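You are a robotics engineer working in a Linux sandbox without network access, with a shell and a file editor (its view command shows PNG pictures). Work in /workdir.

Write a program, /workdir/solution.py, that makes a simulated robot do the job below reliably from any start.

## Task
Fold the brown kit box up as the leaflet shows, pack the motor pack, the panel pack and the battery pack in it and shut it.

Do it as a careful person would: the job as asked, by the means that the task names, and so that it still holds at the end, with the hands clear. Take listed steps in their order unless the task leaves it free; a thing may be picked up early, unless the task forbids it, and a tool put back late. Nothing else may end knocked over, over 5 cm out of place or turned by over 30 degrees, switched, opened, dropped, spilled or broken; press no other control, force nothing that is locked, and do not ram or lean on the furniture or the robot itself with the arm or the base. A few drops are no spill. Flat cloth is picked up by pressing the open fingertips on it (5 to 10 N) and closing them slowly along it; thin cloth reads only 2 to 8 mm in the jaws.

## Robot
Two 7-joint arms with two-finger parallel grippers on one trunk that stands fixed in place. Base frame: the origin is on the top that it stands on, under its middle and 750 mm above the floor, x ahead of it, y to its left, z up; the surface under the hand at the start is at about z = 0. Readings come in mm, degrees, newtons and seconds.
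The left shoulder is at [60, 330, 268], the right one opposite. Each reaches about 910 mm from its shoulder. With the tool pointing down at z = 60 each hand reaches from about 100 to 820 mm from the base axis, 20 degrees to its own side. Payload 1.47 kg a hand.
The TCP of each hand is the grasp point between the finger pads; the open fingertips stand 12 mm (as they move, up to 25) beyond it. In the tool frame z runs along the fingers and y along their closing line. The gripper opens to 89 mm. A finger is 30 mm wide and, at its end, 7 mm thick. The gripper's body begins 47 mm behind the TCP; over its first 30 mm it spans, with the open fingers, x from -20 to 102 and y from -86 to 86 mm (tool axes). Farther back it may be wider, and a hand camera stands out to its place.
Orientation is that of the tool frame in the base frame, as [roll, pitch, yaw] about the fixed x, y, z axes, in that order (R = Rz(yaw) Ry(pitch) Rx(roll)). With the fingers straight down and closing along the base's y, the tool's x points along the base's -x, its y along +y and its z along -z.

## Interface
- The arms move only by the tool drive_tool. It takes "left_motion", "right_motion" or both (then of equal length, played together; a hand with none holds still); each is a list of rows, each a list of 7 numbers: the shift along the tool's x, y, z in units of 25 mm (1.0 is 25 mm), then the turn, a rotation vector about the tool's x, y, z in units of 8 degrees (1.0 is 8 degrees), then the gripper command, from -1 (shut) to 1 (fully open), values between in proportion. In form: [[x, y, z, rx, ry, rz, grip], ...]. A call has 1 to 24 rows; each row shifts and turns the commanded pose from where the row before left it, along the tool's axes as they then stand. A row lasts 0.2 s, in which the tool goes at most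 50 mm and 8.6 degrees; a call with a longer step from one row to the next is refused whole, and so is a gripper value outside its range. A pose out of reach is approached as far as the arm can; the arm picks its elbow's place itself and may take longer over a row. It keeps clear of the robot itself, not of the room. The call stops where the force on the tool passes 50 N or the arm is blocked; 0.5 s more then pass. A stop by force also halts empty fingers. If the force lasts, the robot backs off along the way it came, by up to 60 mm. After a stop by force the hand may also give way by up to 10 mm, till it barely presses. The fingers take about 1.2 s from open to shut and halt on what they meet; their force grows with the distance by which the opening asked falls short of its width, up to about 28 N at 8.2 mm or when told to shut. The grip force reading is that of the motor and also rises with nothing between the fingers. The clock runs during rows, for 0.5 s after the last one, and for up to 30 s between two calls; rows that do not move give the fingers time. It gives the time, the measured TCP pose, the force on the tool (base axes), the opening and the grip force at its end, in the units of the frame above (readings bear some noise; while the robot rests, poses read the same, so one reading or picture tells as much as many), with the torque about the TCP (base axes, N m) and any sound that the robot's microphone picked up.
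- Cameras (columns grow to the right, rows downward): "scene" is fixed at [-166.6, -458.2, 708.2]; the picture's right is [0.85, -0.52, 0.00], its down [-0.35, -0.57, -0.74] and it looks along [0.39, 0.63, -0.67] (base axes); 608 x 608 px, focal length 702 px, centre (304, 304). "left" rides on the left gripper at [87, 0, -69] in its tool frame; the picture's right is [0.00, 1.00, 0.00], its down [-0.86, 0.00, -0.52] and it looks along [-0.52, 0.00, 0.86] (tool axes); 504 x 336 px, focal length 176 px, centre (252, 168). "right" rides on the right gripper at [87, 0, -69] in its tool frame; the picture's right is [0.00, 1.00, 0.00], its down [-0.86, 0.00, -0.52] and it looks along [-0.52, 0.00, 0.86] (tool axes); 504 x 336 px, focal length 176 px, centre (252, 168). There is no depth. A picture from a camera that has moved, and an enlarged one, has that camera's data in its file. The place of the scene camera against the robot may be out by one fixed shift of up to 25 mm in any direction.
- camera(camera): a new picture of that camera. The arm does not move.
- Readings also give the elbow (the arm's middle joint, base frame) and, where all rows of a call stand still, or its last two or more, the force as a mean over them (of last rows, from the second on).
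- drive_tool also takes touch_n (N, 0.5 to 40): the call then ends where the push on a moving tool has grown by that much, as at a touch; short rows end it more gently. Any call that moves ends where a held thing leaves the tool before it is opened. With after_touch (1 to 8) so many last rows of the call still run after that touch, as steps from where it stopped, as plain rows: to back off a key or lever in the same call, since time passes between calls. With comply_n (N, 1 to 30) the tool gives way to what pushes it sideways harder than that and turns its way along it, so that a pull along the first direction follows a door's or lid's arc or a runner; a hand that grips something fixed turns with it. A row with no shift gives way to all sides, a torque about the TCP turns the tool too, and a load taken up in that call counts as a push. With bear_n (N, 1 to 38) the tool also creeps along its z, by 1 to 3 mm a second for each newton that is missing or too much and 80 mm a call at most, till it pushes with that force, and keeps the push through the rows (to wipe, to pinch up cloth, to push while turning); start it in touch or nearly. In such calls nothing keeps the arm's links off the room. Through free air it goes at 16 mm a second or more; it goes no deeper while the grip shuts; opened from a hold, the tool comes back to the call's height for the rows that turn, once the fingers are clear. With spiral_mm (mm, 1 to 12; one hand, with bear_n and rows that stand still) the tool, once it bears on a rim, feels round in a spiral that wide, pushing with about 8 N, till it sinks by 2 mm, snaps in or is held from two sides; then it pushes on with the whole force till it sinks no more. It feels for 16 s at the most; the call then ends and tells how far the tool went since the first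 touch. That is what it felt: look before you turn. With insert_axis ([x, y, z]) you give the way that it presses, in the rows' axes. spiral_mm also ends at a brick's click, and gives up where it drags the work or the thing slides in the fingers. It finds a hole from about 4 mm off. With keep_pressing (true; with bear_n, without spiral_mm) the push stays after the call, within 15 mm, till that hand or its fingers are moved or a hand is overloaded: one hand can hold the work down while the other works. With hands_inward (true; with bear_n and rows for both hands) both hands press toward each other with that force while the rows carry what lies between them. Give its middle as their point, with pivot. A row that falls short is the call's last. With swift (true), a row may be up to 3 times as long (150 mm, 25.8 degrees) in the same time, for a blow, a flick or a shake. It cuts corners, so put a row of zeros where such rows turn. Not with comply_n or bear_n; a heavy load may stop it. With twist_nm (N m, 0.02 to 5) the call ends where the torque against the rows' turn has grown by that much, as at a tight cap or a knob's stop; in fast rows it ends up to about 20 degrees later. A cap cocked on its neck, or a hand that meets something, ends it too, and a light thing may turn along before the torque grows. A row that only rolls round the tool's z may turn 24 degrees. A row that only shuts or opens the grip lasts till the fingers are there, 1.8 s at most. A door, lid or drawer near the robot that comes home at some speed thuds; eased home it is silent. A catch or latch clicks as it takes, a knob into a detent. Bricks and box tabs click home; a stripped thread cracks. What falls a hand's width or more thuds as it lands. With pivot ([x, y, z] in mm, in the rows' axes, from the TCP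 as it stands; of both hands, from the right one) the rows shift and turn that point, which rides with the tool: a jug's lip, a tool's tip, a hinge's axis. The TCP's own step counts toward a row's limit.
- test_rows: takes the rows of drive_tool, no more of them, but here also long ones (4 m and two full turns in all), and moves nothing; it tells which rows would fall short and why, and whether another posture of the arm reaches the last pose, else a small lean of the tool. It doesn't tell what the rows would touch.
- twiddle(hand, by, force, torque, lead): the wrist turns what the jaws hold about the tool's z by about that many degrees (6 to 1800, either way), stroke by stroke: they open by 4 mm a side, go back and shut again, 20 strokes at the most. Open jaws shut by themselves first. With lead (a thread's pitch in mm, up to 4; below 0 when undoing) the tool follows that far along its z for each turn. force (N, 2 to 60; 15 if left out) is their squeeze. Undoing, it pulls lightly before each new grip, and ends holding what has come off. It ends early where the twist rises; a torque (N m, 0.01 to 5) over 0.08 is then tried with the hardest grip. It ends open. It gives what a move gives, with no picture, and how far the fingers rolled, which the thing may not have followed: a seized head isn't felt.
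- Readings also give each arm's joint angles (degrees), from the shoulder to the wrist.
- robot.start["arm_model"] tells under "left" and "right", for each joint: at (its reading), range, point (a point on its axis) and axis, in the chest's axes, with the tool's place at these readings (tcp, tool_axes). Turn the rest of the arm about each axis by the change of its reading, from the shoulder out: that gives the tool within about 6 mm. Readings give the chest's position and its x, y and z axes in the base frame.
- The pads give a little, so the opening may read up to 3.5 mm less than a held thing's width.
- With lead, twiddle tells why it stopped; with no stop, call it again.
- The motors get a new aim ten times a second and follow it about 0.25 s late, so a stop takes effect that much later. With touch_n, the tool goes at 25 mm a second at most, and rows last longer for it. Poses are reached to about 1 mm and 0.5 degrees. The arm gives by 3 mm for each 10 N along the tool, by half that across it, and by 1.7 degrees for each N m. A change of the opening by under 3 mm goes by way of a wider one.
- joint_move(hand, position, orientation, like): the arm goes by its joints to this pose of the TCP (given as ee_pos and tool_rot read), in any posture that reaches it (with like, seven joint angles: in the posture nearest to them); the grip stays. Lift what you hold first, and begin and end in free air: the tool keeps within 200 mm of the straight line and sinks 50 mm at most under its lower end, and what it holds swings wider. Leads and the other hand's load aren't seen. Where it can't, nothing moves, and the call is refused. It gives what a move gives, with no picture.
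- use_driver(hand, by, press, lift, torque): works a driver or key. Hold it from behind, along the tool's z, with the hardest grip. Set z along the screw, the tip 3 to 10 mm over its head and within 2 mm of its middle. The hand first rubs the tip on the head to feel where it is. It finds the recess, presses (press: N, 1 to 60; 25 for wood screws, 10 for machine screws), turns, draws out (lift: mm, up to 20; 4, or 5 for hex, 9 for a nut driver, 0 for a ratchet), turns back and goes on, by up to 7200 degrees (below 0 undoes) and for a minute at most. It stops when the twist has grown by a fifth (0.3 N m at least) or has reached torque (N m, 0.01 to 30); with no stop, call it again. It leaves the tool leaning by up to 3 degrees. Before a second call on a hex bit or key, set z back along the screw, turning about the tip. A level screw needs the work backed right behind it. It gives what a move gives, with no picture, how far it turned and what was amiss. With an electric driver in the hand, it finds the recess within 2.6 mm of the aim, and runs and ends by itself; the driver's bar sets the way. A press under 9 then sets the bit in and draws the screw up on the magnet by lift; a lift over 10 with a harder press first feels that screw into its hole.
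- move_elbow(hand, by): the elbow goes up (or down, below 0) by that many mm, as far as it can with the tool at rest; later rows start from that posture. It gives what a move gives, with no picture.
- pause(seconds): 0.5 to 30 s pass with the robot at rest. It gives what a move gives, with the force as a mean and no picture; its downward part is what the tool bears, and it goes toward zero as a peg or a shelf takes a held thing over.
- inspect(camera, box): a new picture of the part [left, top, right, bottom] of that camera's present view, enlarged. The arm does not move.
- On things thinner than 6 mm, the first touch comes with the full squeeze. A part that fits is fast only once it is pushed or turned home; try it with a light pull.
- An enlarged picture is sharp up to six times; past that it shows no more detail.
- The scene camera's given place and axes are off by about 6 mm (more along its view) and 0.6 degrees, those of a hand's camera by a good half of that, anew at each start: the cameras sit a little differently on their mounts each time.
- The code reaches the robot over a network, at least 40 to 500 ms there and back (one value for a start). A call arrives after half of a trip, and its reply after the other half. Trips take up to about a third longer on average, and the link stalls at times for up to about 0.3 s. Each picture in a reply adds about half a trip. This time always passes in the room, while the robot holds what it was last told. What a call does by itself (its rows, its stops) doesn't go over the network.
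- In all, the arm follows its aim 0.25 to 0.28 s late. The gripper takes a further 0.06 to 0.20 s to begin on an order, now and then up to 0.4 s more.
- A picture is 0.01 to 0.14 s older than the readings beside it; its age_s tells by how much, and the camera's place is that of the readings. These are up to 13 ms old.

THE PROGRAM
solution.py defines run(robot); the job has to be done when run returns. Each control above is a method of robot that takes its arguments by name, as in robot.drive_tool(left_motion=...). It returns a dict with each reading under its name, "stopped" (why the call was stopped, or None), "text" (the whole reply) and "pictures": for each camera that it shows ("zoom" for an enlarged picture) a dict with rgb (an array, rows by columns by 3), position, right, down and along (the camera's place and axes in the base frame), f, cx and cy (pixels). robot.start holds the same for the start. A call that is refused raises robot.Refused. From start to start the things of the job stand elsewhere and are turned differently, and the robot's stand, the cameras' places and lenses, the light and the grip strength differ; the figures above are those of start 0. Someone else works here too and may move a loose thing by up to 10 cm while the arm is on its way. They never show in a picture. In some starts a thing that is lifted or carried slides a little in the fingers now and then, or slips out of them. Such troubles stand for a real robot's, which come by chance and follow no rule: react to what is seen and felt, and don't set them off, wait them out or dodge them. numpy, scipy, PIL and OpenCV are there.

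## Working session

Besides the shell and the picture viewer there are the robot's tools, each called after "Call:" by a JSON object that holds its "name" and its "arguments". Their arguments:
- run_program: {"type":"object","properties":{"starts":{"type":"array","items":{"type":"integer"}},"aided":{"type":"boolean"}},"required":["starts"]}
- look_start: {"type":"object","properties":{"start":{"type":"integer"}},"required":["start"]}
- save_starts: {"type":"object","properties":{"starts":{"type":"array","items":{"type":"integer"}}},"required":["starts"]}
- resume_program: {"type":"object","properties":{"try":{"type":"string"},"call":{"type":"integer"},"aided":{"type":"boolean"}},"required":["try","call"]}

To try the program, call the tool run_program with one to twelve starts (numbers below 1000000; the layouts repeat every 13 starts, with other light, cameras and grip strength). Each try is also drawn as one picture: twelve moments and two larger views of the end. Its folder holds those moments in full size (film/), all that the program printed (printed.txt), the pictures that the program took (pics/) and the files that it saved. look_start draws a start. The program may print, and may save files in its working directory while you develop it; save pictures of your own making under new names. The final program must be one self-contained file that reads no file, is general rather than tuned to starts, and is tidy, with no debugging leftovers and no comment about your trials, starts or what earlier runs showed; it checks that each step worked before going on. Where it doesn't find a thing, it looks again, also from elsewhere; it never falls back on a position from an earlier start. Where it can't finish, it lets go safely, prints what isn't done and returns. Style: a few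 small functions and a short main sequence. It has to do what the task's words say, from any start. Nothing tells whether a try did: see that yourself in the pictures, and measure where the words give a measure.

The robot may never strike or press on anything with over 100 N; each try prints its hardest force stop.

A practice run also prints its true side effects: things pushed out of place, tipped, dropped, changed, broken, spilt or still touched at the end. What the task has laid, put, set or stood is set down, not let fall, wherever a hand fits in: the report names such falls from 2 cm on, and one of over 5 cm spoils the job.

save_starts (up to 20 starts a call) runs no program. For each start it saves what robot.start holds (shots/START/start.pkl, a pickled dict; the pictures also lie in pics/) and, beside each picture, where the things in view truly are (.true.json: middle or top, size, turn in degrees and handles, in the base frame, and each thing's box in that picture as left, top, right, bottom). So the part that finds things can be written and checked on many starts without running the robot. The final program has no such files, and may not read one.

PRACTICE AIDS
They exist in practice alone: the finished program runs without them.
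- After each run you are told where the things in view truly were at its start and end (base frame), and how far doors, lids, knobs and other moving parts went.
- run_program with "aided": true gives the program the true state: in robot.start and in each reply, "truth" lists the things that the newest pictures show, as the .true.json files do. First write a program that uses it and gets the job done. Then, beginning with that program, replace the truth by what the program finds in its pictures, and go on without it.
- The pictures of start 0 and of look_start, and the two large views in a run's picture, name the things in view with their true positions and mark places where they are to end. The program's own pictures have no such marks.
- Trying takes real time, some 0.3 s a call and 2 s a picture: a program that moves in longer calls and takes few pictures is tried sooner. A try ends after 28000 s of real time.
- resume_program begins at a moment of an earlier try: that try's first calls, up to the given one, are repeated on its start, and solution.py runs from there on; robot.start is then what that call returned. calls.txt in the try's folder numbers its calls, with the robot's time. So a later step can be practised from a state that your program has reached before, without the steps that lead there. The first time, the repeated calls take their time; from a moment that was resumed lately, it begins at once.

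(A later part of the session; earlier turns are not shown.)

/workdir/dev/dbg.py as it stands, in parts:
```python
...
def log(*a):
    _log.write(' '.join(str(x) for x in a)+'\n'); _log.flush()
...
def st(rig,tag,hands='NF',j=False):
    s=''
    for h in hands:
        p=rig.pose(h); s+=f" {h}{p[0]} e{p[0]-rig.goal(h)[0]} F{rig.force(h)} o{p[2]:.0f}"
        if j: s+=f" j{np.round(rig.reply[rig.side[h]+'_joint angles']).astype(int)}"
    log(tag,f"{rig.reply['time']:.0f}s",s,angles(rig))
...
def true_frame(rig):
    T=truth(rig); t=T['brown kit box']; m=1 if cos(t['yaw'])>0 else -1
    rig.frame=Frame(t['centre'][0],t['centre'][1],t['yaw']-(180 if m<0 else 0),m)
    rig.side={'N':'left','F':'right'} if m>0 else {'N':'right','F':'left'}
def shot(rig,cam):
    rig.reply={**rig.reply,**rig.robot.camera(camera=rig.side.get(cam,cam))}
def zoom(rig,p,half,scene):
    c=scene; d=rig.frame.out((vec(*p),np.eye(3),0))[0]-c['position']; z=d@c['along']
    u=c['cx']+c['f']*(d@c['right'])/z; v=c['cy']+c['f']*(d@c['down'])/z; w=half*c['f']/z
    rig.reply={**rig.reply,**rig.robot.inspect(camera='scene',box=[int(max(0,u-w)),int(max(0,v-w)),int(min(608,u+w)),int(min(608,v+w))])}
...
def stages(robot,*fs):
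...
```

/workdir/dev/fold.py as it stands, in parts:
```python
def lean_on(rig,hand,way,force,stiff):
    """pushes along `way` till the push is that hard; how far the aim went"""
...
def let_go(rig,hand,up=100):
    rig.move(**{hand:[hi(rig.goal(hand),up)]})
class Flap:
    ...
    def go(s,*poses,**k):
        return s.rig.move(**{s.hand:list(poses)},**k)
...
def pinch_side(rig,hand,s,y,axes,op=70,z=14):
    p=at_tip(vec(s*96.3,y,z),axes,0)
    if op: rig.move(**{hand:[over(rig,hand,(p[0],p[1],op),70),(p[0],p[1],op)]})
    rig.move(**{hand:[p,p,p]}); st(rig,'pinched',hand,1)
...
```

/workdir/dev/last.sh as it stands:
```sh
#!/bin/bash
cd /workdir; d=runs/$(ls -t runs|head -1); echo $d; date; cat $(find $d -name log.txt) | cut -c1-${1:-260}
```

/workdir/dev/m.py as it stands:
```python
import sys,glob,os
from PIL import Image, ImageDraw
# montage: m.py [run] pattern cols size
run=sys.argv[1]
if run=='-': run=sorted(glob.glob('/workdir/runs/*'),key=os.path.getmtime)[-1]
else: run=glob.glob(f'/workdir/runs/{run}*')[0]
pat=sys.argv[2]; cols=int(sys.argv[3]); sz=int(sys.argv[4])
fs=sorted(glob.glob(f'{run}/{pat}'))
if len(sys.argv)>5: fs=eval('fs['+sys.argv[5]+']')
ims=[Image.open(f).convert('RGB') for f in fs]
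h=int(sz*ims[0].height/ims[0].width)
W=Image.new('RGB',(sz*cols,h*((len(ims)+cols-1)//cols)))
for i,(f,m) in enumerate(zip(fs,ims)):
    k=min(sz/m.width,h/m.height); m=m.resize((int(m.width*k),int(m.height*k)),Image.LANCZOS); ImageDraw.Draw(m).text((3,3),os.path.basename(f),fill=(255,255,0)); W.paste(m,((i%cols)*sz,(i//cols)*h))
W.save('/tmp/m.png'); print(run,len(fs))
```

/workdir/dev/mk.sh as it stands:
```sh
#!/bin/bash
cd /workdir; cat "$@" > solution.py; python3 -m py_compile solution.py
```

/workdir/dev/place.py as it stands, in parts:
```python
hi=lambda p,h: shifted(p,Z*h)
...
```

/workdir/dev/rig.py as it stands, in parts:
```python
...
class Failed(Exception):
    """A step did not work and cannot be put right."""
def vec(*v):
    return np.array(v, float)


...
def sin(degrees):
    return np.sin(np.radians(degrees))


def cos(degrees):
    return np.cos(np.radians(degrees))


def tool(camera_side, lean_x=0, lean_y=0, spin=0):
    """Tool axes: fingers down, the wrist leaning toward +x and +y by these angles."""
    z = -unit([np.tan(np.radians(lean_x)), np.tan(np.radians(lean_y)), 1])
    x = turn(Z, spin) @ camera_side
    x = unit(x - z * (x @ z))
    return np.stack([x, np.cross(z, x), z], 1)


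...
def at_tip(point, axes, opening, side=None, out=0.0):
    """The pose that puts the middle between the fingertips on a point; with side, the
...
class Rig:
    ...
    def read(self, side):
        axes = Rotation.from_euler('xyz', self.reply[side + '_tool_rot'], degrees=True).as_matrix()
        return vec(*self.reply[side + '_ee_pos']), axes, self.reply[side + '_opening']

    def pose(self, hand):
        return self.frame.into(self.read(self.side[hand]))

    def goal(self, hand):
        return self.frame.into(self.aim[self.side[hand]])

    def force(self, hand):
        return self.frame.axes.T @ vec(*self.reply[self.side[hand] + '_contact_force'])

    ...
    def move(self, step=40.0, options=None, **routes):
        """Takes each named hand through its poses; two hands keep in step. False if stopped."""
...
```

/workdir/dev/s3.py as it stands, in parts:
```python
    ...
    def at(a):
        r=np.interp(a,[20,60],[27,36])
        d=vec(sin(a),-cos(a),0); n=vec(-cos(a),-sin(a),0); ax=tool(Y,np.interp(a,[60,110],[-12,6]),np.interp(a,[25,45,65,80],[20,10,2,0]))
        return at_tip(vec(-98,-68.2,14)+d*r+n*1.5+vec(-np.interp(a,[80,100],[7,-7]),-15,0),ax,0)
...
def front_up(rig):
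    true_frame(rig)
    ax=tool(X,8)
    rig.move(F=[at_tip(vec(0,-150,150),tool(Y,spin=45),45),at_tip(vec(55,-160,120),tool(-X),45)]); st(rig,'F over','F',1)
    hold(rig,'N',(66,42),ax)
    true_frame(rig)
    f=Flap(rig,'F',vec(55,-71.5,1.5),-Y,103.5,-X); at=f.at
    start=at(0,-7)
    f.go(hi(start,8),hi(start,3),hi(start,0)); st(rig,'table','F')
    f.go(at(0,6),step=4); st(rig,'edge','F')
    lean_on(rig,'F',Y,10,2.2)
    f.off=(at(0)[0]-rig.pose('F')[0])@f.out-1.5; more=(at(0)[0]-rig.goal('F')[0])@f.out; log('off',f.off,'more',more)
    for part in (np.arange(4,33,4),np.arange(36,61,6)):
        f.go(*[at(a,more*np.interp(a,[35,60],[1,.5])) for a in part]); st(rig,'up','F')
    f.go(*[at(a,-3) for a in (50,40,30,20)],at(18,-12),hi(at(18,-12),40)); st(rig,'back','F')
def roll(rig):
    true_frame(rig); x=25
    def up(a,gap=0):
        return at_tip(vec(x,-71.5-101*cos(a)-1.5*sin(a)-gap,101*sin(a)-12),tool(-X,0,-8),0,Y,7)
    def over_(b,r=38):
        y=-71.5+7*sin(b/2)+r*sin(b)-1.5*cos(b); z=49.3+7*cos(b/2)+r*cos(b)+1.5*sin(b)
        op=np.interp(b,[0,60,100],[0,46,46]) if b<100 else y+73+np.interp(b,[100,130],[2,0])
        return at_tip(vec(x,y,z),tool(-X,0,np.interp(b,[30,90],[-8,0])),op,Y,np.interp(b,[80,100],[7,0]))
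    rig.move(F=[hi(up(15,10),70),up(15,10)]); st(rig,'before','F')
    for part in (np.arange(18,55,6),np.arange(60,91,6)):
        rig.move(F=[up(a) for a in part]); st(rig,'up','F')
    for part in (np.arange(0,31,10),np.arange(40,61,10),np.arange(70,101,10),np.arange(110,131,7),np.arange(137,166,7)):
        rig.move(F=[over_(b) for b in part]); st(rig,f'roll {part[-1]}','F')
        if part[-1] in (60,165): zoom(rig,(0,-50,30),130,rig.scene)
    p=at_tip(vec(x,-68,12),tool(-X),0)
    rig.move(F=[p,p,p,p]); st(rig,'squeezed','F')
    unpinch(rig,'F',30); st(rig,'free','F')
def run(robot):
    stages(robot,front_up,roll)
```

Call:
{"name": "resume_program", "arguments": {"try": "031_start3", "call": 58, "aided": true}}

```text
start 3: the program ran to its end; ended at 114 s after 4 calls; force stops 1, the hardest at 59 N; side effects: kit box is still touched; picture: runs/032_start3/film.png
truly, at the start (base frame, mm): brown kit box middle [174.0, 145.0, 2.0], turned -12.0 degrees; motor pack middle [197.0, -169.0, 22.0], turned -63.0 degrees; brown kit box inside top [174.0, 147.0, 3.0], turned -12.0 degrees; panel pack middle [270.0, -140.0, 17.0], turned -72.0 degrees; battery pack middle [342.0, -111.0, 18.0], turned -60.0 degrees; box leaflet middle [473.0, 211.0, 133.0], turned -81.0 degrees; brown kit box right back ear middle [312.0, 213.0, 2.0], turned to 0.0 degrees (shut 90.0, open 0.0); brown kit box right side middle [292.0, 120.0, 2.0], turned to 0.0 degrees (shut 90.0, open 0.0); brown kit box right lid wing middle [321.0, 307.0, 2.0], turned to 0.0 degrees (shut 90.0, open 0.0); pack board middle [270.0, -140.0, 4.0], turned -68.0 degrees; brown kit box right front ear middle [272.0, 25.0, 2.0], turned to -0.0 degrees (shut 90.0, open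 0.0); brown kit box back wall middle [194.0, 239.0, 2.0], turned to -0.0 degrees (shut 90.0, open 0.0); brown kit box lid middle [213.0, 327.0, 2.0], turned to 0.0 degrees (shut 90.0, open 0.0); brown kit box lid flap middle [231.0, 411.0, 2.0], turned to 0.0 degrees (shut 90.0, open 0.0); brown kit box front wall middle [154.0, 52.0, 2.0], turned to -0.0 degrees (shut 90.0, open 0.0); brown kit box wall top middle [148.0, 25.0, 2.0], turned to -0.0 degrees (shut 90.0, open 0.0)
truly, at the end (base frame, mm): brown kit box middle [195.0, 145.0, 2.0], turned 7.0 degrees; motor pack middle [197.0, -169.0, 22.0], turned -63.0 degrees; brown kit box inside top [195.0, 147.0, 3.0], turned 7.0 degrees; panel pack middle [270.0, -140.0, 17.0], turned -72.0 degrees; battery pack middle [342.0, -111.0, 18.0], turned -60.0 degrees; brown kit box right back ear middle [263.0, 229.0, 32.0], turned to 75.9 degrees (shut 90.0, open 0.0); brown kit box right side middle [297.0, 157.0, 25.0], turned to 74.5 degrees (shut 90.0, open 0.0); brown kit box back wall middle [183.0, 240.0, 2.0], turned to 0.1 degrees (shut 90.0, open 0.0); brown kit box right front ear middle [279.0, 80.0, 32.0], turned to 77.9 degrees (shut 90.0, open 0.0); brown kit box inner wall middle [213.0, -4.0, 2.0], turned to -0.0 degrees (shut 90.0, open 0.0); brown kit box front wall middle [207.0, 50.0, 2.0], turned to 0.1 degrees (shut 90.0, open 0.0); brown kit box right lid wing middle [281.0, 346.0, 2.0], turned to 0.1 degrees (shut 90.0, open 0.0); brown kit box wall top middle [210.0, 23.0, 2.0], turned to -0.0 degrees (shut 90.0, open 0.0); brown kit box lid middle [172.0, 330.0, 2.0], turned to -0.1 degrees (shut 90.0, open 0.0); brown kit box left side middle [91.0, 132.0, 24.0], turned to 69.7 degrees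 (shut 90.0, open 0.0); brown kit box left back ear middle [75.0, 226.0, 22.0], turned to -11.2 degrees (shut 90.0, open 0.0)
truly, parts that move: brown kit box right back ear turns from 90 (shut) to 0 (open) degrees: 0 at the start, 0 to 75.9 on the way, 75.9 at the end; brown kit box right side turns from 90 (shut) to 0 (open) degrees: 0 at the start, 0 to 74.6 on the way, 74.5 at the end; brown kit box right lid wing turns from 90 (shut) to 0 (open) degrees: 0 at the start, 0 to 0.1 on the way, 0.1 at the end; brown kit box right front ear turns from 90 (shut) to 0 (open) degrees: -0 at the start, -0 to 78 on the way, 77.9 at the end; brown kit box back wall turns from 90 (shut) to 0 (open) degrees: -0 at the start, -0 to 0.1 on the way, 0.1 at the end; brown kit box lid turns from 90 (shut) to 0 (open) degrees: 0 at the start, -0.1 to 0 on the way, -0.1 at the end; brown kit box lid flap turns from 90 (shut) to 0 (open) degrees: 0 at the start, 0 to 0 on the way, 0 at the end; brown kit box front wall turns from 90 (shut) to 0 (open) degrees: -0 at the start, -0 to 0.1 on the way, 0.1 at the end
```

```bash
cd /workdir; dev/last.sh 200; python3 dev/m.py - 'pics/*zoom.png' 3 500
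```

```text
runs/032_start3
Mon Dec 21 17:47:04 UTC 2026
F over 111s  F[  53.  -160.2  143.4] e[0. 0. 0.] F[ 0.1 -0.9  0.5] o45 j[  79  -10  -21  142   -5   48 -126] nbe=-11 nfe=74 ns=70 fbe=76 ffe=78 fs=75 box[0 0 2] 0 t0
   ! stopped in row 7 (left hand): the force on the tool passed its limit at 59 N (the readings are from after the stop); the commanded pose is now the measured one
FAILED stopped in row 7 (left hand): the force on the tool passed its limit at 59 N (the readings are from after the stop); the commanded pose is now the measured one
at 114s  N[65.1 43.  29. ] e[0. 0. 0.] F[-0.5  1.3  5.5] o0 j[ 92 -31 -74 167 -44  40  68] F[  53.1 -160.1  143.6] e[0. 0. 0.] F[-0.4  0.7 -0.5] o45 j[  79  -10  -21  142   -5   48 -126] nbe=-11 ns=70
/workdir/runs/032_start3 1
```

```bash
cd /workdir; sed -i "s/^    hold(rig,'N',(66,42),ax)/    let_go(rig,'N',25); hold(rig,'N',(66,42),ax)/" dev/s3.py; dev/mk.sh dev/rig.py dev/dbg.py dev/place.py dev/fold.py dev/s2.py dev/s3.py
```

```text
(no output)
```

Call:
{"name": "resume_program", "arguments": {"try": "031_start3", "call": 58, "aided": true}}

```text
start 3: the program ran to its end; ended at 140 s after 23 calls; force stops 0; side effects: kit box is still touched; picture: runs/033_start3/film.png
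truly, at the start (base frame, mm): brown kit box middle [174.0, 145.0, 2.0], turned -12.0 degrees; motor pack middle [197.0, -169.0, 22.0], turned -63.0 degrees; brown kit box inside top [174.0, 147.0, 3.0], turned -12.0 degrees; panel pack middle [270.0, -140.0, 17.0], turned -72.0 degrees; battery pack middle [342.0, -111.0, 18.0], turned -60.0 degrees; box leaflet middle [473.0, 211.0, 133.0], turned -81.0 degrees; brown kit box right back ear middle [312.0, 213.0, 2.0], turned to 0.0 degrees (shut 90.0, open 0.0); brown kit box right side middle [292.0, 120.0, 2.0], turned to 0.0 degrees (shut 90.0, open 0.0); brown kit box right lid wing middle [321.0, 307.0, 2.0], turned to 0.0 degrees (shut 90.0, open 0.0); pack board middle [270.0, -140.0, 4.0], turned -68.0 degrees; brown kit box right front ear middle [272.0, 25.0, 2.0], turned to -0.0 degrees (shut 90.0, open 0.0); brown kit box back wall middle [194.0, 239.0, 2.0], turned to -0.0 degrees (shut 90.0, open 0.0); brown kit box lid middle [213.0, 327.0, 2.0], turned to 0.0 degrees (shut 90.0, open 0.0); brown kit box lid flap middle [231.0, 411.0, 2.0], turned to 0.0 degrees (shut 90.0, open 0.0); brown kit box front wall middle [154.0, 52.0, 2.0], turned to -0.0 degrees (shut 90.0, open 0.0); brown kit box wall top middle [148.0, 25.0, 2.0], turned to -0.0 degrees (shut 90.0, open 0.0)
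truly, at the end (base frame, mm): brown kit box middle [196.0, 144.0, 2.0], turned 6.0 degrees; motor pack middle [197.0, -169.0, 22.0], turned -63.0 degrees; brown kit box inside top [196.0, 146.0, 3.0], turned 6.0 degrees; panel pack middle [270.0, -140.0, 17.0], turned -72.0 degrees; battery pack middle [342.0, -111.0, 18.0], turned -60.0 degrees; brown kit box right back ear middle [265.0, 227.0, 31.0], turned to 75.9 degrees (shut 90.0, open 0.0); brown kit box right side middle [299.0, 156.0, 25.0], turned to 74.5 degrees (shut 90.0, open 0.0); brown kit box back wall middle [186.0, 240.0, 2.0], turned to 0.2 degrees (shut 90.0, open 0.0); brown kit box right front ear middle [280.0, 79.0, 32.0], turned to 77.9 degrees (shut 90.0, open 0.0); brown kit box front wall middle [207.0, 49.0, 4.0], turned to 4.5 degrees (shut 90.0, open 0.0); brown kit box wall top middle [210.0, 22.0, 6.0], turned to -1.3 degrees (shut 90.0, open 0.0); brown kit box left front ear middle [127.0, 60.0, 34.0], turned to 73.6 degrees (shut 90.0, open 0.0); brown kit box inner wall middle [213.0, -5.0, 7.0], turned to -0.9 degrees (shut 90.0, open 0.0); brown kit box right lid wing middle [285.0, 345.0, 2.0], turned to 0.1 degrees (shut 90.0, open 0.0); brown kit box lid middle [176.0, 330.0, 2.0], turned to -0.1 degrees (shut 90.0, open 0.0); brown kit box left side middle [92.0, 133.0, 24.0], turned to 69.7 degrees (shut 90.0, open 0.0)
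truly, parts that move: brown kit box right back ear turns from 90 (shut) to 0 (open) degrees: 0 at the start, 0 to 75.9 on the way, 75.9 at the end; brown kit box right side turns from 90 (shut) to 0 (open) degrees: 0 at the start, 0 to 74.6 on the way, 74.5 at the end; brown kit box right lid wing turns from 90 (shut) to 0 (open) degrees: 0 at the start, 0 to 0.1 on the way, 0.1 at the end; brown kit box right front ear turns from 90 (shut) to 0 (open) degrees: -0 at the start, -0 to 78 on the way, 77.9 at the end; brown kit box back wall turns from 90 (shut) to 0 (open) degrees: -0 at the start, -0 to 0.2 on the way, 0.2 at the end; brown kit box lid turns from 90 (shut) to 0 (open) degrees: 0 at the start, -0.1 to 0 on the way, -0.1 at the end; brown kit box lid flap turns from 90 (shut) to 0 (open) degrees: 0 at the start, 0 to 0 on the way, 0 at the end; brown kit box front wall turns from 90 (shut) to 0 (open) degrees: -0 at the start, -0 to 19.7 on the way, 4.5 at the end
```

```bash
cd /workdir; dev/last.sh 200; python3 dev/m.py - 'pics/*zoom.png' 3 500
```

```text
runs/033_start3
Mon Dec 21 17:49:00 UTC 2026
F over 111s  F[  53.  -160.2  143.4] e[0. 0. 0.] F[ 0.1 -0.9  0.5] o45 j[  79  -10  -21  142   -5   48 -126] nbe=-11 nfe=74 ns=70 fbe=76 ffe=78 fs=75 box[0 0 2] 0 t0
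lean 1 1.5 115s  N[69.6 41.  28.6] e[ 0.2 -1.   8. ] F[-8.5  3.8 24.8] o0 nbe=-11 ns=70 fbe=76 ffe=78 fs=74 box[-2  0  2] 0 t0
hold 115s  N[69.6 41.  28.6] e[ 0.2 -1.   8. ] F[-8.5  3.8 24.8] o0 j[ 93 -31 -75 166 -45  40  68] nbe=-11 ns=70 fbe=76 ffe=78 fs=74 box[-2  0  2] 0 t0
table 116s  F[  55.7 -161.7   25.8] e[ 0.7 -0.1  0.5] F[ 0.5 -0.6  2. ] o45 nfe=74 fbe=76 ffe=78 fs=74 box[1 0 2] 0 t0
edge 118s  F[  56.1 -153.4   25.3] e[ 1.1 -4.8  0. ] F[  0.6 -10.1   7.8] o47 nfe=74 fbe=76 ffe=78 fs=74 box[1 0 2] 0 t0
lean 0 0.0 118s  F[  56.1 -153.4   25.3] e[ 1.1 -4.8  0. ] F[  0.6 -10.1   7.8] o47 nfe=74 fbe=76 ffe=78 fs=74 box[1 0 2] 0 t0
off -0.25670544487377356 more 6.256705444873774
up 120s  F[  55.5 -136.9   78.6] e[ 0.5 -3.2 -1.8] F[-0.6 -6.1  1.1] o46 fw=20 iw=11 nfe=74 fbe=76 ffe=78 fs=74 wt=12 box[1 1 2] 0 t0
up 122s  F[  55.2 -101.6  115.6] e[0. 0. 0.] F[ 0.6 -0.4  0.6] o45 fw=4 nfe=74 ns=70 fbe=76 ffe=78 fs=74 box[1 1 2] 0 t0
back 124s  F[  55.  -161.6   94.8] e[0. 0. 0.] F[-0.2  0.  -0.9] o45 fw=4 nfe=74 fbe=76 ffe=78 fs=74 box[2 1 2] -1 t0
==== front_up done, calls 9
before 125s  F[  23.3 -190.5   40.1] e[0. 0. 0.] F[0.1 0.6 0. ] o0 fw=4 nfe=74 fbe=76 ffe=78 fs=74 box[0 0 2] 0 t0
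up 127s  F[  26.5 -143.2   92.8] e[0. 0. 0.] F[-0.2  0.7  0.2] o0 fw=4 nfe=74 fbe=76 ffe=78 fs=74 box[0 0 2] 0 t0
up 129s  F[ 25.3 -81.9 111.4] e[0. 0. 0.] F[-0.2  0.3  0.4] o0 fw=4 nfe=74 ns=70 fbe=76 ffe=78 fs=74 box[0 0 2] 0 t0
roll 30 130s  F[ 25.4 -73.9 112.6] e[0. 0. 0.] F[ 0.3 -0.   0.2] o23 fw=4 nfe=74 ns=70 fbe=76 ffe=78 fs=74 box[0 0 2] 0 t0
roll 60 132s  F[ 25.2 -67.8  95.9] e[0. 0. 0.] F[-0.2 -0.8  0.1] o45 fw=4 nfe=74 ns=70 fbe=76 ffe=78 fs=74 box[0 0 2] 0 t0
roll 100 133s  F[ 24.7 -52.7  72.5] e[0. 0. 0.] F[ 0.3 -0.  -0.5] o45 fw=4 nfe=74 ns=70 fbe=76 ffe=78 fs=74 box[ 0 -1  2] 0 t0
roll 124 134s  F[ 25.7 -53.6  55.8] e[0. 0. 0.] F[-0.1 -0.5  0.8] o40 fw=4 nfe=74 ns=70 fbe=76 ffe=78 fs=74 box[ 0 -1  2] 0 t0
roll 165 136s  F[ 24.7 -62.7  39.7] e[0. 0. 0.] F[ 0.9 -0.3  0.5] o20 fw=4 nfe=74 ns=70 fbe=76 ffe=78 fs=74 box[ 0 -1  2] 0 t0
squeezed 138s  F[ 24.7 -68.6  36.2] e[0. 0. 0.] F[0.1 0.1 0.1] o0 fw=4 nfe=74 ns=70 fbe=76 ffe=78 fs=74 box[ 0 -1  2] 0 t0
free 139s  F[ 24.9 -69.1 116. ] e[0. 0. 0.] F[ 0.1 -0.1  0.6] o30 fw=4 nfe=74 ns=70 fbe=76 ffe=78 fs=74 box[ 0 -1  2] 0 t0
==== roll done, calls 21
/workdir/runs/033_start3 3
```

```bash
cd /workdir; python3 - <<'E'
import re
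s=open('dev/s3.py').read()
a=s.index("    for part in (np.arange(4,33,4)"); b=s.index('def roll')
s=s[:a]+'''    def arc(a,gap=0):
        ax=tool(-X,0,-np.interp(a,[5,30,60,90],[5,20,20,5]))
        p=vec(55,-71.5-103.5*cos(a)-1.5*sin(a)+f.off+more*np.interp(a,[35,70],[1,.3])-gap,103.5*sin(a)+1.5-1.5*cos(a))
        return at_tip(p+ax[:,2]*np.interp(a,[20,55,80],[0,8,13]),ax,45,-Y)
    for part in (np.arange(4,33,4),np.arange(36,61,6),np.arange(66,91,6)):
        f.go(*[arc(a) for a in part]); st(rig,'up','F')
    f.go(*[arc(a,np.interp(a,[30,70],[14,0])) for a in (80,70,60,50,40,30)],hi(arc(30,22),0),hi(arc(30,30),70)); st(rig,'back','F')
'''+s[b:]
s=s.replace("hi(up(15,10),70),up(15,10)","hi(up(25,10),70),up(25,10)").replace("np.arange(18,55,6)","np.arange(30,55,6)")
open('dev/s3.py','w').write(s)
E
dev/mk.sh dev/rig.py dev/dbg.py dev/place.py dev/fold.py dev/s2.py dev/s3.py
```

```text
(no output)
```

Call:
{"name": "resume_program", "arguments": {"try": "031_start3", "call": 58, "aided": true}}

```text
start 3: the program ran to its end; ended at 142 s after 25 calls; force stops 0; side effects: kit box is still touched; picture: runs/034_start3/film.png
truly, at the start (base frame, mm): brown kit box middle [174.0, 145.0, 2.0], turned -12.0 degrees; motor pack middle [197.0, -169.0, 22.0], turned -63.0 degrees; brown kit box inside top [174.0, 147.0, 3.0], turned -12.0 degrees; panel pack middle [270.0, -140.0, 17.0], turned -72.0 degrees; battery pack middle [342.0, -111.0, 18.0], turned -60.0 degrees; box leaflet middle [473.0, 211.0, 133.0], turned -81.0 degrees; brown kit box right back ear middle [312.0, 213.0, 2.0], turned to 0.0 degrees (shut 90.0, open 0.0); brown kit box right side middle [292.0, 120.0, 2.0], turned to 0.0 degrees (shut 90.0, open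 0.0); brown kit box right lid wing middle [321.0, 307.0, 2.0], turned to 0.0 degrees (shut 90.0, open 0.0); pack board middle [270.0, -140.0, 4.0], turned -68.0 degrees; brown kit box right front ear middle [272.0, 25.0, 2.0], turned to -0.0 degrees (shut 90.0, open 0.0); brown kit box back wall middle [194.0, 239.0, 2.0], turned to -0.0 degrees (shut 90.0, open 0.0); brown kit box lid middle [213.0, 327.0, 2.0], turned to 0.0 degrees (shut 90.0, open 0.0); brown kit box lid flap middle [231.0, 411.0, 2.0], turned to 0.0 degrees (shut 90.0, open 0.0); brown kit box front wall middle [154.0, 52.0, 2.0], turned to -0.0 degrees (shut 90.0, open 0.0); brown kit box wall top middle [148.0, 25.0, 2.0], turned to -0.0 degrees (shut 90.0, open 0.0)
truly, at the end (base frame, mm): brown kit box middle [197.0, 143.0, 2.0], turned 7.0 degrees; motor pack middle [197.0, -169.0, 22.0], turned -63.0 degrees; brown kit box inside top [197.0, 145.0, 3.0], turned 7.0 degrees; panel pack middle [270.0, -140.0, 17.0], turned -72.0 degrees; battery pack middle [342.0, -111.0, 18.0], turned -60.0 degrees; brown kit box right back ear middle [266.0, 226.0, 31.0], turned to 75.9 degrees (shut 90.0, open 0.0); brown kit box right side middle [299.0, 155.0, 25.0], turned to 74.5 degrees (shut 90.0, open 0.0); brown kit box back wall middle [186.0, 238.0, 2.0], turned to 0.3 degrees (shut 90.0, open 0.0); brown kit box right front ear middle [280.0, 78.0, 32.0], turned to 77.9 degrees (shut 90.0, open 0.0); brown kit box front wall middle [208.0, 48.0, 2.0], turned to 0.1 degrees (shut 90.0, open 0.0); brown kit box wall top middle [211.0, 21.0, 2.0], turned to 4.8 degrees (shut 90.0, open 0.0); brown kit box left front ear middle [128.0, 58.0, 34.0], turned to 73.6 degrees (shut 90.0, open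 0.0); brown kit box inner wall middle [214.0, -6.0, 4.0], turned to -1.5 degrees (shut 90.0, open 0.0); brown kit box right lid wing middle [285.0, 344.0, 2.0], turned to 0.1 degrees (shut 90.0, open 0.0); brown kit box lid middle [176.0, 328.0, 2.0], turned to -0.2 degrees (shut 90.0, open 0.0); brown kit box left side middle [93.0, 131.0, 24.0], turned to 69.7 degrees (shut 90.0, open 0.0)
truly, parts that move: brown kit box right back ear turns from 90 (shut) to 0 (open) degrees: 0 at the start, 0 to 75.9 on the way, 75.9 at the end; brown kit box right side turns from 90 (shut) to 0 (open) degrees: 0 at the start, 0 to 74.6 on the way, 74.5 at the end; brown kit box right lid wing turns from 90 (shut) to 0 (open) degrees: 0 at the start, 0 to 0.1 on the way, 0.1 at the end; brown kit box right front ear turns from 90 (shut) to 0 (open) degrees: -0 at the start, -0 to 78 on the way, 77.9 at the end; brown kit box back wall turns from 90 (shut) to 0 (open) degrees: -0 at the start, -0 to 0.3 on the way, 0.3 at the end; brown kit box lid turns from 90 (shut) to 0 (open) degrees: 0 at the start, -0.2 to 0 on the way, -0.2 at the end; brown kit box lid flap turns from 90 (shut) to 0 (open) degrees: 0 at the start, 0 to 0 on the way, 0 at the end; brown kit box front wall turns from 90 (shut) to 0 (open) degrees: -0 at the start, -0 to 14.9 on the way, 0.1 at the end
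```

```bash
cd /workdir; dev/last.sh 200 | tail -n +9; python3 dev/m.py - 'pics/*zoom.png' 3 500
```

```text
off -0.3681469943784066 more 6.368146994378407
up 121s  F[  55.8 -144.4   80.6] e[ 0.8 -4.4 -1.6] F[ 0.1 -8.5  3.5] o47 fw=15 iw=14 nfe=74 fbe=76 ffe=78 fs=74 wt=15 box[1 0 2] 0 t0
up 123s  F[  56.1 -106.   111.1] e[0. 0. 0.] F[-0.1 -0.3 -0.7] o45 iw=-2 nfe=74 ns=70 fbe=76 ffe=78 fs=74 wt=5 box[1 0 2] 0 t0
up 124s  F[ 53.2 -50.3 117.8] e[0. 0. 0.] F[-0.  -0.4 -1.1] o45 iw=-2 nfe=74 ns=70 fbe=76 ffe=78 fs=74 wt=5 box[1 0 2] 0 t0
back 127s  F[  56.8 -171.7  149.7] e[0. 0. 0.] F[-0.6  0.1  0.3] o45 iw=-2 ns=70 fbe=76 ffe=78 fs=74 wt=5 box[1 0 2] 0 t0
==== front_up done, calls 11
before 128s  F[  22.8 -183.7   52.3] e[0. 0. 0.] F[ 0.7  0.4 -0.9] o0 iw=-2 nfe=74 fbe=76 ffe=78 fs=74 wt=5 box[ 0 -1  2] 0 t0
up 130s  F[  26.6 -143.3   94.1] e[0. 0. 0.] F[-0.7 -0.3  0.3] o0 iw=-2 nfe=74 fbe=76 ffe=78 fs=74 wt=5 box[ 1 -1  2] 0 t0
up 132s  F[ 25.8 -83.3 112.5] e[0. 0. 0.] F[-0.6 -0.4 -0.5] o0 iw=-2 nfe=74 ns=70 fbe=76 ffe=78 fs=74 wt=5 box[ 1 -1  2] 0 t0
roll 30 133s  F[ 25.  -73.8 111.6] e[0. 0. 0.] F[ 0.1  0.4 -1.2] o23 iw=-2 nfe=74 ns=70 fbe=76 ffe=78 fs=74 wt=5 box[ 1 -1  2] 0 t0
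roll 60 134s  F[ 24.9 -67.2  96.8] e[0. 0. 0.] F[-0.2  0.2  0.8] o46 iw=-2 nfe=74 ns=70 fbe=76 ffe=78 fs=74 wt=5 box[ 1 -1  2] 0 t0
roll 100 136s  F[ 24.7 -52.5  71.7] e[0. 0. 0.] F[-0.1  0.5  0.4] o46 iw=-2 nfe=74 ns=70 fbe=76 ffe=78 fs=74 wt=5 box[ 1 -1  2] 0 t0
roll 124 137s  F[ 25.3 -53.4  56.7] e[0. 0. 0.] F[-0.1  0.  -0.3] o40 iw=-2 nfe=74 ns=70 fbe=76 ffe=78 fs=74 wt=5 box[ 1 -1  2] 0 t0
roll 165 138s  F[ 24.5 -62.5  38.7] e[0. 0. 0.] F[ 0.6 -1.   0.5] o20 iw=-2 nfe=74 ns=70 fbe=76 ffe=78 fs=74 wt=5 box[ 1 -1  2] 0 t0
squeezed 140s  F[ 24.7 -68.1  36.5] e[0. 0. 0.] F[ 0.5 -0.2 -0.5] o0 iw=-2 nfe=74 ns=70 fbe=76 ffe=78 fs=74 wt=5 box[ 1 -1  2] 0 t0
free 142s  F[ 23.2 -67.7 115.2] e[0. 0. 0.] F[-0.2  0.1 -0.4] o30 nfe=74 ns=70 fbe=76 ffe=78 fs=74 wt=5 box[ 1 -1  2] 0 t0
==== roll done, calls 23
/workdir/runs/034_start3 3
```

```bash
cd /workdir; python3 - <<'E'
import re
s=open('dev/s3.py').read()
a=s.index("    def arc(a,gap=0):"); b=s.index('def roll')
s=s[:a]+'''    def arc(a,gap=0):
        ax=tool(-X,0,-np.interp(a,[5,28,45,90],[5,32,32,5]))
        r=103.5-more*np.interp(a,[5,18],[1,.6])-np.interp(a,[32,60],[0,12])
        p=vec(55,-71.5-r*cos(a)-1.5*sin(a)+f.off-gap,r*sin(a)+1.5-1.5*cos(a))
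        return at_tip(p,ax,45,-Y)
    for part in (np.arange(4,33,4),np.arange(36,49,4),np.arange(54,91,6)):
        f.go(*[arc(a) for a in part]); st(rig,'up','F')
    if rig.force('F')[1]>-1: raise Failed('dropped')
    f.go(*[arc(a,np.interp(a,[30,70],[14,0])) for a in (80,70,60,50,40,30)],hi(arc(30,30),0),hi(arc(30,36),70)); st(rig,'back','F')
'''+s[b:]
open('dev/s3.py','w').write(s)
E
dev/mk.sh dev/rig.py dev/dbg.py dev/place.py dev/fold.py dev/s2.py dev/s3.py
```

```text
(no output)
```

Call:
{"name": "resume_program", "arguments": {"try": "031_start3", "call": 58, "aided": true}}

```text
start 3: the program ran to its end; ended at 124 s after 11 calls; force stops 0; side effects: kit box is still touched; picture: runs/035_start3/film.png
truly, at the start (base frame, mm): brown kit box middle [174.0, 145.0, 2.0], turned -12.0 degrees; motor pack middle [197.0, -169.0, 22.0], turned -63.0 degrees; brown kit box inside top [174.0, 147.0, 3.0], turned -12.0 degrees; panel pack middle [270.0, -140.0, 17.0], turned -72.0 degrees; battery pack middle [342.0, -111.0, 18.0], turned -60.0 degrees; box leaflet middle [473.0, 211.0, 133.0], turned -81.0 degrees; brown kit box right back ear middle [312.0, 213.0, 2.0], turned to 0.0 degrees (shut 90.0, open 0.0); brown kit box right side middle [292.0, 120.0, 2.0], turned to 0.0 degrees (shut 90.0, open 0.0); brown kit box right lid wing middle [321.0, 307.0, 2.0], turned to 0.0 degrees (shut 90.0, open 0.0); pack board middle [270.0, -140.0, 4.0], turned -68.0 degrees; brown kit box right front ear middle [272.0, 25.0, 2.0], turned to -0.0 degrees (shut 90.0, open 0.0); brown kit box back wall middle [194.0, 239.0, 2.0], turned to -0.0 degrees (shut 90.0, open 0.0); brown kit box lid middle [213.0, 327.0, 2.0], turned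 to 0.0 degrees (shut 90.0, open 0.0); brown kit box lid flap middle [231.0, 411.0, 2.0], turned to 0.0 degrees (shut 90.0, open 0.0); brown kit box front wall middle [154.0, 52.0, 2.0], turned to -0.0 degrees (shut 90.0, open 0.0); brown kit box wall top middle [148.0, 25.0, 2.0], turned to -0.0 degrees (shut 90.0, open 0.0)
truly, at the end (base frame, mm): brown kit box middle [196.0, 144.0, 2.0], turned 7.0 degrees; motor pack middle [197.0, -169.0, 22.0], turned -63.0 degrees; brown kit box inside top [196.0, 146.0, 3.0], turned 7.0 degrees; panel pack middle [270.0, -140.0, 17.0], turned -72.0 degrees; battery pack middle [342.0, -111.0, 18.0], turned -60.0 degrees; brown kit box right back ear middle [264.0, 228.0, 31.0], turned to 75.9 degrees (shut 90.0, open 0.0); brown kit box right side middle [298.0, 156.0, 25.0], turned to 74.5 degrees (shut 90.0, open 0.0); brown kit box right front ear middle [279.0, 79.0, 32.0], turned to 77.9 degrees (shut 90.0, open 0.0); brown kit box back wall middle [185.0, 239.0, 2.0], turned to 0.3 degrees (shut 90.0, open 0.0); brown kit box front wall middle [207.0, 49.0, 2.0], turned to -0.0 degrees (shut 90.0, open 0.0); brown kit box wall top middle [210.0, 22.0, 2.0], turned to 0.1 degrees (shut 90.0, open 0.0); brown kit box right lid wing middle [283.0, 345.0, 2.0], turned to 0.1 degrees (shut 90.0, open 0.0); brown kit box left front ear middle [127.0, 59.0, 34.0], turned to 73.6 degrees (shut 90.0, open 0.0); brown kit box inner wall middle [213.0, -5.0, 2.0], turned to 0.2 degrees (shut 90.0, open 0.0); brown kit box lid middle [174.0, 329.0, 2.0], turned to -0.2 degrees (shut 90.0, open 0.0); brown kit box left side middle [92.0, 132.0, 24.0], turned to 69.7 degrees (shut 90.0, open 0.0)
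truly, parts that move: brown kit box right back ear turns from 90 (shut) to 0 (open) degrees: 0 at the start, 0 to 75.9 on the way, 75.9 at the end; brown kit box right side turns from 90 (shut) to 0 (open) degrees: 0 at the start, 0 to 74.6 on the way, 74.5 at the end; brown kit box right lid wing turns from 90 (shut) to 0 (open) degrees: 0 at the start, 0 to 0.1 on the way, 0.1 at the end; brown kit box right front ear turns from 90 (shut) to 0 (open) degrees: -0 at the start, -0 to 78 on the way, 77.9 at the end; brown kit box back wall turns from 90 (shut) to 0 (open) degrees: -0 at the start, -0 to 0.3 on the way, 0.3 at the end; brown kit box lid turns from 90 (shut) to 0 (open) degrees: 0 at the start, -0.2 to 0 on the way, -0.2 at the end; brown kit box lid flap turns from 90 (shut) to 0 (open) degrees: 0 at the start, 0 to 0 on the way, 0 at the end; brown kit box front wall turns from 90 (shut) to 0 (open) degrees: -0 at the start, -0 to 0.1 on the way, -0 at the end
```

```bash
cd /workdir; dev/last.sh 200 | tail -n +9; python3 dev/m.py - 'pics/*zoom.png' 3 500
```

```text
off -0.25670544487377356 more 6.256705444873774
up 120s  F[  55.4 -151.5   83.5] e[0. 0. 0.] F[-0.3 -0.7  0.1] o45 nfe=74 fbe=76 ffe=78 fs=74 box[2 0 2] 0 t0
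up 122s  F[  55.4 -127.4  102. ] e[0. 0. 0.] F[-0.2 -0.4 -0.2] o45 nfe=74 ns=70 fbe=76 ffe=78 fs=74 box[2 0 2] 0 t0
up 124s  F[ 55.4 -52.4 113.7] e[0. 0. 0.] F[-0.1 -0.1 -0.4] o45 nfe=74 ns=70 fbe=76 ffe=78 fs=74 box[2 0 2] 0 t0
FAILED dropped
at 124s  N[73.1 40.5 28.5] e[ 1.7 -1.3  7.9] F[-5.6  2.3 23.4] o0 j[ 93 -31 -75 166 -45  39  68] F[ 55.4 -52.4 113.7] e[0. 0. 0.] F[-0.1 -0.1 -0.4] o45 j[ 119   12  -55  130   19   41 -137] nfe=74 ns=
/workdir/runs/035_start3 1
```

```bash
cd /workdir; python3 - <<'E'
import re
s=open('dev/s3.py').read()
a=s.index("    lean_on(rig,'F',Y,10,2.2)"); b=s.index('def roll')
s=s[:a]+'''    lean_on(rig,'F',Y,13,2.2)
    f.off=(at(0)[0]-rig.pose('F')[0])@f.out-1.5; more=(at(0)[0]-rig.goal('F')[0])@f.out-f.off*0; log('off',f.off,'more',more)
    e=lambda a: vec(0,-cos(a),sin(a))
    def edge(a,r=48.7,fw=0): return vec(55,-71.5+f.off,1.5)+47.8*e(fw)+7*e((a+fw)/2)+r*e(a)
    tip=lambda p,op=45,lean=5: at_tip(p,tool(-X,0,-lean),op,-Y)
    f.go(*[tip(edge(a,48.7-more*np.interp(a,[20,65],[1,.55]))-1.5*Z) for a in (5,12,22,33,44,55,66)]); st(rig,'curled','F')
    f.go(*[tip(edge(a,56)) for a in (50,30)],tip(edge(0,56)+Z*2)); st(rig,'released','F')
    f.go(*[tip(edge(a,47.5)-Z*np.interp(a,[15,50,80],[9,9,16]),np.interp(a,[50,80],[45,20])) for a in np.arange(14,91,7.6)]); st(rig,'upright','F')
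    grip=lambda fw: at_tip(edge(90,24,fw),tool(-X),0)
    f.go(grip(0),grip(0),grip(0)); st(rig,'pinched','F')
    for part in (np.arange(8,49,8),np.arange(56,89,8)):
        f.go(*[grip(a) for a in part]); st(rig,'up','F')
    zoom(rig,(0,-50,30),130,rig.scene)
    p=grip(60); f.go(grip(75),p,(p[0],p[1],40),hi((p[0]-Y*15,p[1],40),70)); st(rig,'back','F')
'''+s[b:]
a=s.index("    rig.move(F=[hi(up(25"); b=s.index("        rig.move(F=[over_(b)")
s=s[:a]+'''    flat=lambda y,z: at_tip(vec(x,y,z),tool(-X,0,-8),0,Y,7)
    rig.move(F=[flat(-165,130),flat(-165,55)]); st(rig,'before','F')
    rig.move(F=[flat(-110,58),flat(-80,66)],step=12); st(rig,'up','F')
    for part in (np.arange(40,61,10),np.arange(70,101,10),np.arange(110,131,7),np.arange(137,166,7)):
'''+s[b:]
open('dev/s3.py','w').write(s)
E
dev/mk.sh dev/rig.py dev/dbg.py dev/place.py dev/fold.py dev/s2.py dev/s3.py
```

```text
(no output)
```

Call:
{"name": "resume_program", "arguments": {"try": "031_start3", "call": 58, "aided": true}}

```text
start 3: the program ran to its end; ended at 149 s after 29 calls; force stops 0; side effects: kit box is still touched; kit box inner is still touched; picture: runs/036_start3/film.png
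truly, at the start (base frame, mm): brown kit box middle [174.0, 145.0, 2.0], turned -12.0 degrees; motor pack middle [197.0, -169.0, 22.0], turned -63.0 degrees; brown kit box inside top [174.0, 147.0, 3.0], turned -12.0 degrees; panel pack middle [270.0, -140.0, 17.0], turned -72.0 degrees; battery pack middle [342.0, -111.0, 18.0], turned -60.0 degrees; box leaflet middle [473.0, 211.0, 133.0], turned -81.0 degrees; brown kit box right back ear middle [312.0, 213.0, 2.0], turned to 0.0 degrees (shut 90.0, open 0.0); brown kit box right side middle [292.0, 120.0, 2.0], turned to 0.0 degrees (shut 90.0, open 0.0); brown kit box right lid wing middle [321.0, 307.0, 2.0], turned to 0.0 degrees (shut 90.0, open 0.0); pack board middle [270.0, -140.0, 4.0], turned -68.0 degrees; brown kit box right front ear middle [272.0, 25.0, 2.0], turned to -0.0 degrees (shut 90.0, open 0.0); brown kit box back wall middle [194.0, 239.0, 2.0], turned to -0.0 degrees (shut 90.0, open 0.0); brown kit box lid middle [213.0, 327.0, 2.0], turned to 0.0 degrees (shut 90.0, open 0.0); brown kit box lid flap middle [231.0, 411.0, 2.0], turned to 0.0 degrees (shut 90.0, open 0.0); brown kit box front wall middle [154.0, 52.0, 2.0], turned to -0.0 degrees (shut 90.0, open 0.0); brown kit box wall top middle [148.0, 25.0, 2.0], turned to -0.0 degrees (shut 90.0, open 0.0)
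truly, at the end (base frame, mm): brown kit box middle [197.0, 146.0, 2.0], turned 6.0 degrees; motor pack middle [197.0, -169.0, 22.0], turned -63.0 degrees; brown kit box inside top [196.0, 148.0, 3.0], turned 6.0 degrees; panel pack middle [270.0, -140.0, 17.0], turned -72.0 degrees; battery pack middle [342.0, -111.0, 18.0], turned -60.0 degrees; brown kit box right back ear middle [270.0, 229.0, 34.0], turned to 75.8 degrees (shut 90.0, open 0.0); brown kit box inner wall middle [203.0, 84.0, 75.0], turned to 34.8 degrees (shut 90.0, open 0.0); brown kit box right side middle [302.0, 157.0, 24.0], turned to 67.3 degrees (shut 90.0, open 0.0); brown kit box wall top middle [205.0, 70.0, 53.0], turned to 7.8 degrees (shut 90.0, open 0.0); brown kit box front wall middle [205.0, 72.0, 26.0], turned to 83.7 degrees (shut 90.0, open 0.0); brown kit box back wall middle [186.0, 241.0, 2.0], turned to 0.1 degrees (shut 90.0, open 0.0); brown kit box right front ear middle [283.0, 85.0, 35.0], turned to 86.8 degrees (shut 90.0, open 0.0); brown kit box left front ear middle [126.0, 68.0, 35.0], turned to 86.9 degrees (shut 90.0, open 0.0); brown kit box right lid wing middle [286.0, 346.0, 2.0], turned to 0.1 degrees (shut 90.0, open 0.0); brown kit box lid middle [177.0, 331.0, 2.0], turned to -0.1 degrees (shut 90.0, open 0.0); brown kit box left side middle [92.0, 135.0, 24.0], turned to 67.7 degrees (shut 90.0, open 0.0)
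truly, parts that move: brown kit box right back ear turns from 90 (shut) to 0 (open) degrees: 0 at the start, 0 to 75.9 on the way, 75.8 at the end; brown kit box right side turns from 90 (shut) to 0 (open) degrees: 0 at the start, 0 to 74.6 on the way, 67.3 at the end; brown kit box right lid wing turns from 90 (shut) to 0 (open) degrees: 0 at the start, 0 to 0.1 on the way, 0.1 at the end; brown kit box right front ear turns from 90 (shut) to 0 (open) degrees: -0 at the start, -0 to 146.4 on the way, 86.8 at the end; brown kit box back wall turns from 90 (shut) to 0 (open) degrees: -0 at the start, -0 to 0.2 on the way, 0.1 at the end; brown kit box lid turns from 90 (shut) to 0 (open) degrees: 0 at the start, -0.2 to 0 on the way, -0.1 at the end; brown kit box lid flap turns from 90 (shut) to 0 (open) degrees: 0 at the start, 0 to 0 on the way, 0 at the end; brown kit box front wall turns from 90 (shut) to 0 (open) degrees: -0 at the start, -0.2 to 105.4 on the way, 83.7 at the end
```

```bash
cd /workdir; dev/last.sh 200 | tail -n +9; python3 dev/m.py - 'pics/*zoom.png' 2 500
```

```text
off 0.6243991572629 more 8.145337077642125
curled 122s  F[  56.1 -127.2   69.4] e[ 1.1 -5.  -0.1] F[-2.  -9.7  8.9] o48 iw=42 nfe=74 fbe=76 ffe=78 fs=74 wt=18 box[2 2 2] -1 t0
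released 124s  F[  55.8 -161.6   28.5] e[0. 0. 0.] F[ 0.  -0.5  0.3] o45 iw=16 nfe=74 fbe=76 ffe=78 fs=74 wt=4 box[2 2 2] -1 t0
upright 126s  F[  55.7 -117.8   63.7] e[ 0.7 -1.9 -0.1] F[-0.6 -2.9  0.5] o21 fw=3 iw=70 nfe=74 ns=70 fbe=76 ffe=78 fs=74 wt=17 box[2 2 2] -1 t0
pinched 128s  F[  56.3 -125.    55.7] e[ 1.3 -1.4  0.9] F[-0.7 -3.9  1.4] o3 fw=3 iw=71 nfe=74 fbe=76 ffe=78 fs=74 wt=16 box[2 2 2] -1 t0
up 129s  F[  56.5 -107.5   91.3] e[ 1.5 -2.1 -0.6] F[ 2.9 -6.9  1.6] o3 fw=46 iw=36 nfe=74 ns=70 fbe=76 ffe=78 fs=74 wt=9 box[2 2 2] -1 t0
up 131s  F[ 56.8 -74.3 105.7] e[ 1.8 -1.6  1.1] F[ 2.6 -4.5  1.5] o3 fw=86 iw=4 nfe=88 ns=68 fbe=76 ffe=88 fs=72 wt=2 box[2 2 2] -1 t0
back 133s  F[  54.8 -112.1  165.9] e[0. 0. 0.] F[-1.3 -0.  -0.3] o40 fw=40 iw=25 nbe=-11 ns=68 fbe=76 ffe=78 fs=72 wt=6 box[2 2 2] -1 t0
==== front_up done, calls 16
before 135s  F[  23.1 -174.4   78.4] e[0. 0. 0.] F[ 0.8 -0.2 -0.1] o0 fw=40 iw=25 nfe=74 fbe=76 ffe=78 fs=72 wt=6 box[0 0 2] 0 t0
up 137s  F[ 26.9 -90.3  90.6] e[0. 0. 0.] F[ 1.2 -0.6 -0.2] o0 fw=77 iw=30 nfe=84 ns=67 fbe=76 ffe=85 fs=70 wt=8 box[ 0 -1  2] 0 t0
roll 60 138s  F[ 24.9 -68.5  96.8] e[0. 0. 0.] F[ 0.1 -1.2  1.1] o46 fw=94 iw=42 nfe=104 ns=69 fbe=76 ffe=103 fs=71 wt=11 box[ 0 -1  2] 0 t0
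roll 100 140s  F[ 25.3 -47.8  77. ] e[0.3 3.9 5.1] F[0.2 0.3 6.7] o48 fw=94 iw=59 nfe=108 ns=73 fbe=76 ffe=108 fs=74 wt=14 box[ 0 -1  2] 0 t0
roll 124 142s  F[ 27.  -51.9  61.8] e[2.  1.3 5.3] F[ 0.5 -4.  11.5] o45 fw=97 iw=62 nfe=120 ns=73 fbe=76 ffe=120 fs=73 wt=15 box[ 0 -1  1] 0 t0
roll 165 143s  F[ 27.8 -57.   51.3] e[ 2.8  6.1 12.3] F[-0.7 -1.2 20.8] o33 fw=105 iw=51 nfe=147 ns=67 fbe=76 ffe=146 fs=66 wt=14 box[ 0 -1  1] 0 t0
squeezed 145s  F[ 27.5 -58.9  49.7] e[ 2.5  9.1 13.3] F[ 0.4  3.2 21.6] o34 fw=104 iw=53 nfe=140 ns=66 fbe=76 ffe=138 fs=66 wt=16 box[ 0 -1  1] 0 t0
free 149s  F[ 24.2 -70.2 112.9] e[-0.8 -2.2 -3.5] F[-1.6 -0.1  1.3] o30 fw=83 iw=34 nfe=86 ns=68 fbe=76 ffe=86 fs=67 wt=8 box[1 0 2] 0 t0
==== roll done, calls 27
/workdir/runs/036_start3 4
```

View /tmp/m.png

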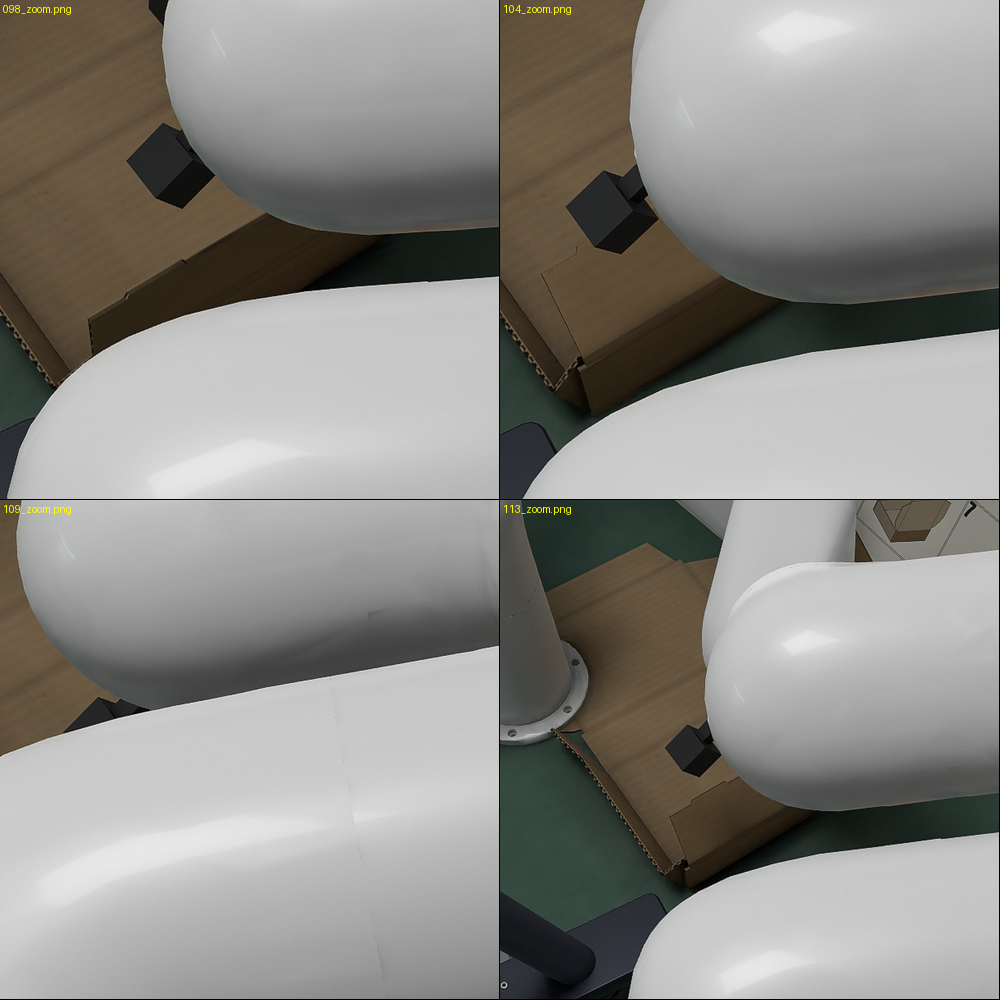

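```bash
cd /workdir; grep -n "133\.\|13[0-6]\." runs/036_start3/calls.txt; python3 - <<'E'
s=open('dev/s3.py').read()
s=s.replace("    true_frame(rig); x=25\n","""    true_frame(rig); x=0
    let_go(rig,'N',25); let_go(rig,'N',60)
    pinch_side(rig,'N',1,35,tool(Y),50); true_frame(rig)
""").replace("stages(robot,front_up,roll)","stages(robot,roll)").replace("if part[-1] in (60,165): zoom(rig,(0,-50,30),130,rig.scene)","if part[-1] in (100,): shot(rig,'N')")
open('dev/s3.py','w').write(s)
E
dev/mk.sh dev/rig.py dev/dbg.py dev/place.py dev/fold.py dev/s2.py dev/s3.py
```

```text
73:73 131.1 s drive_tool
74:74 131.2 s inspect
75:75 133.4 s drive_tool
76:76 134.8 s drive_tool
```

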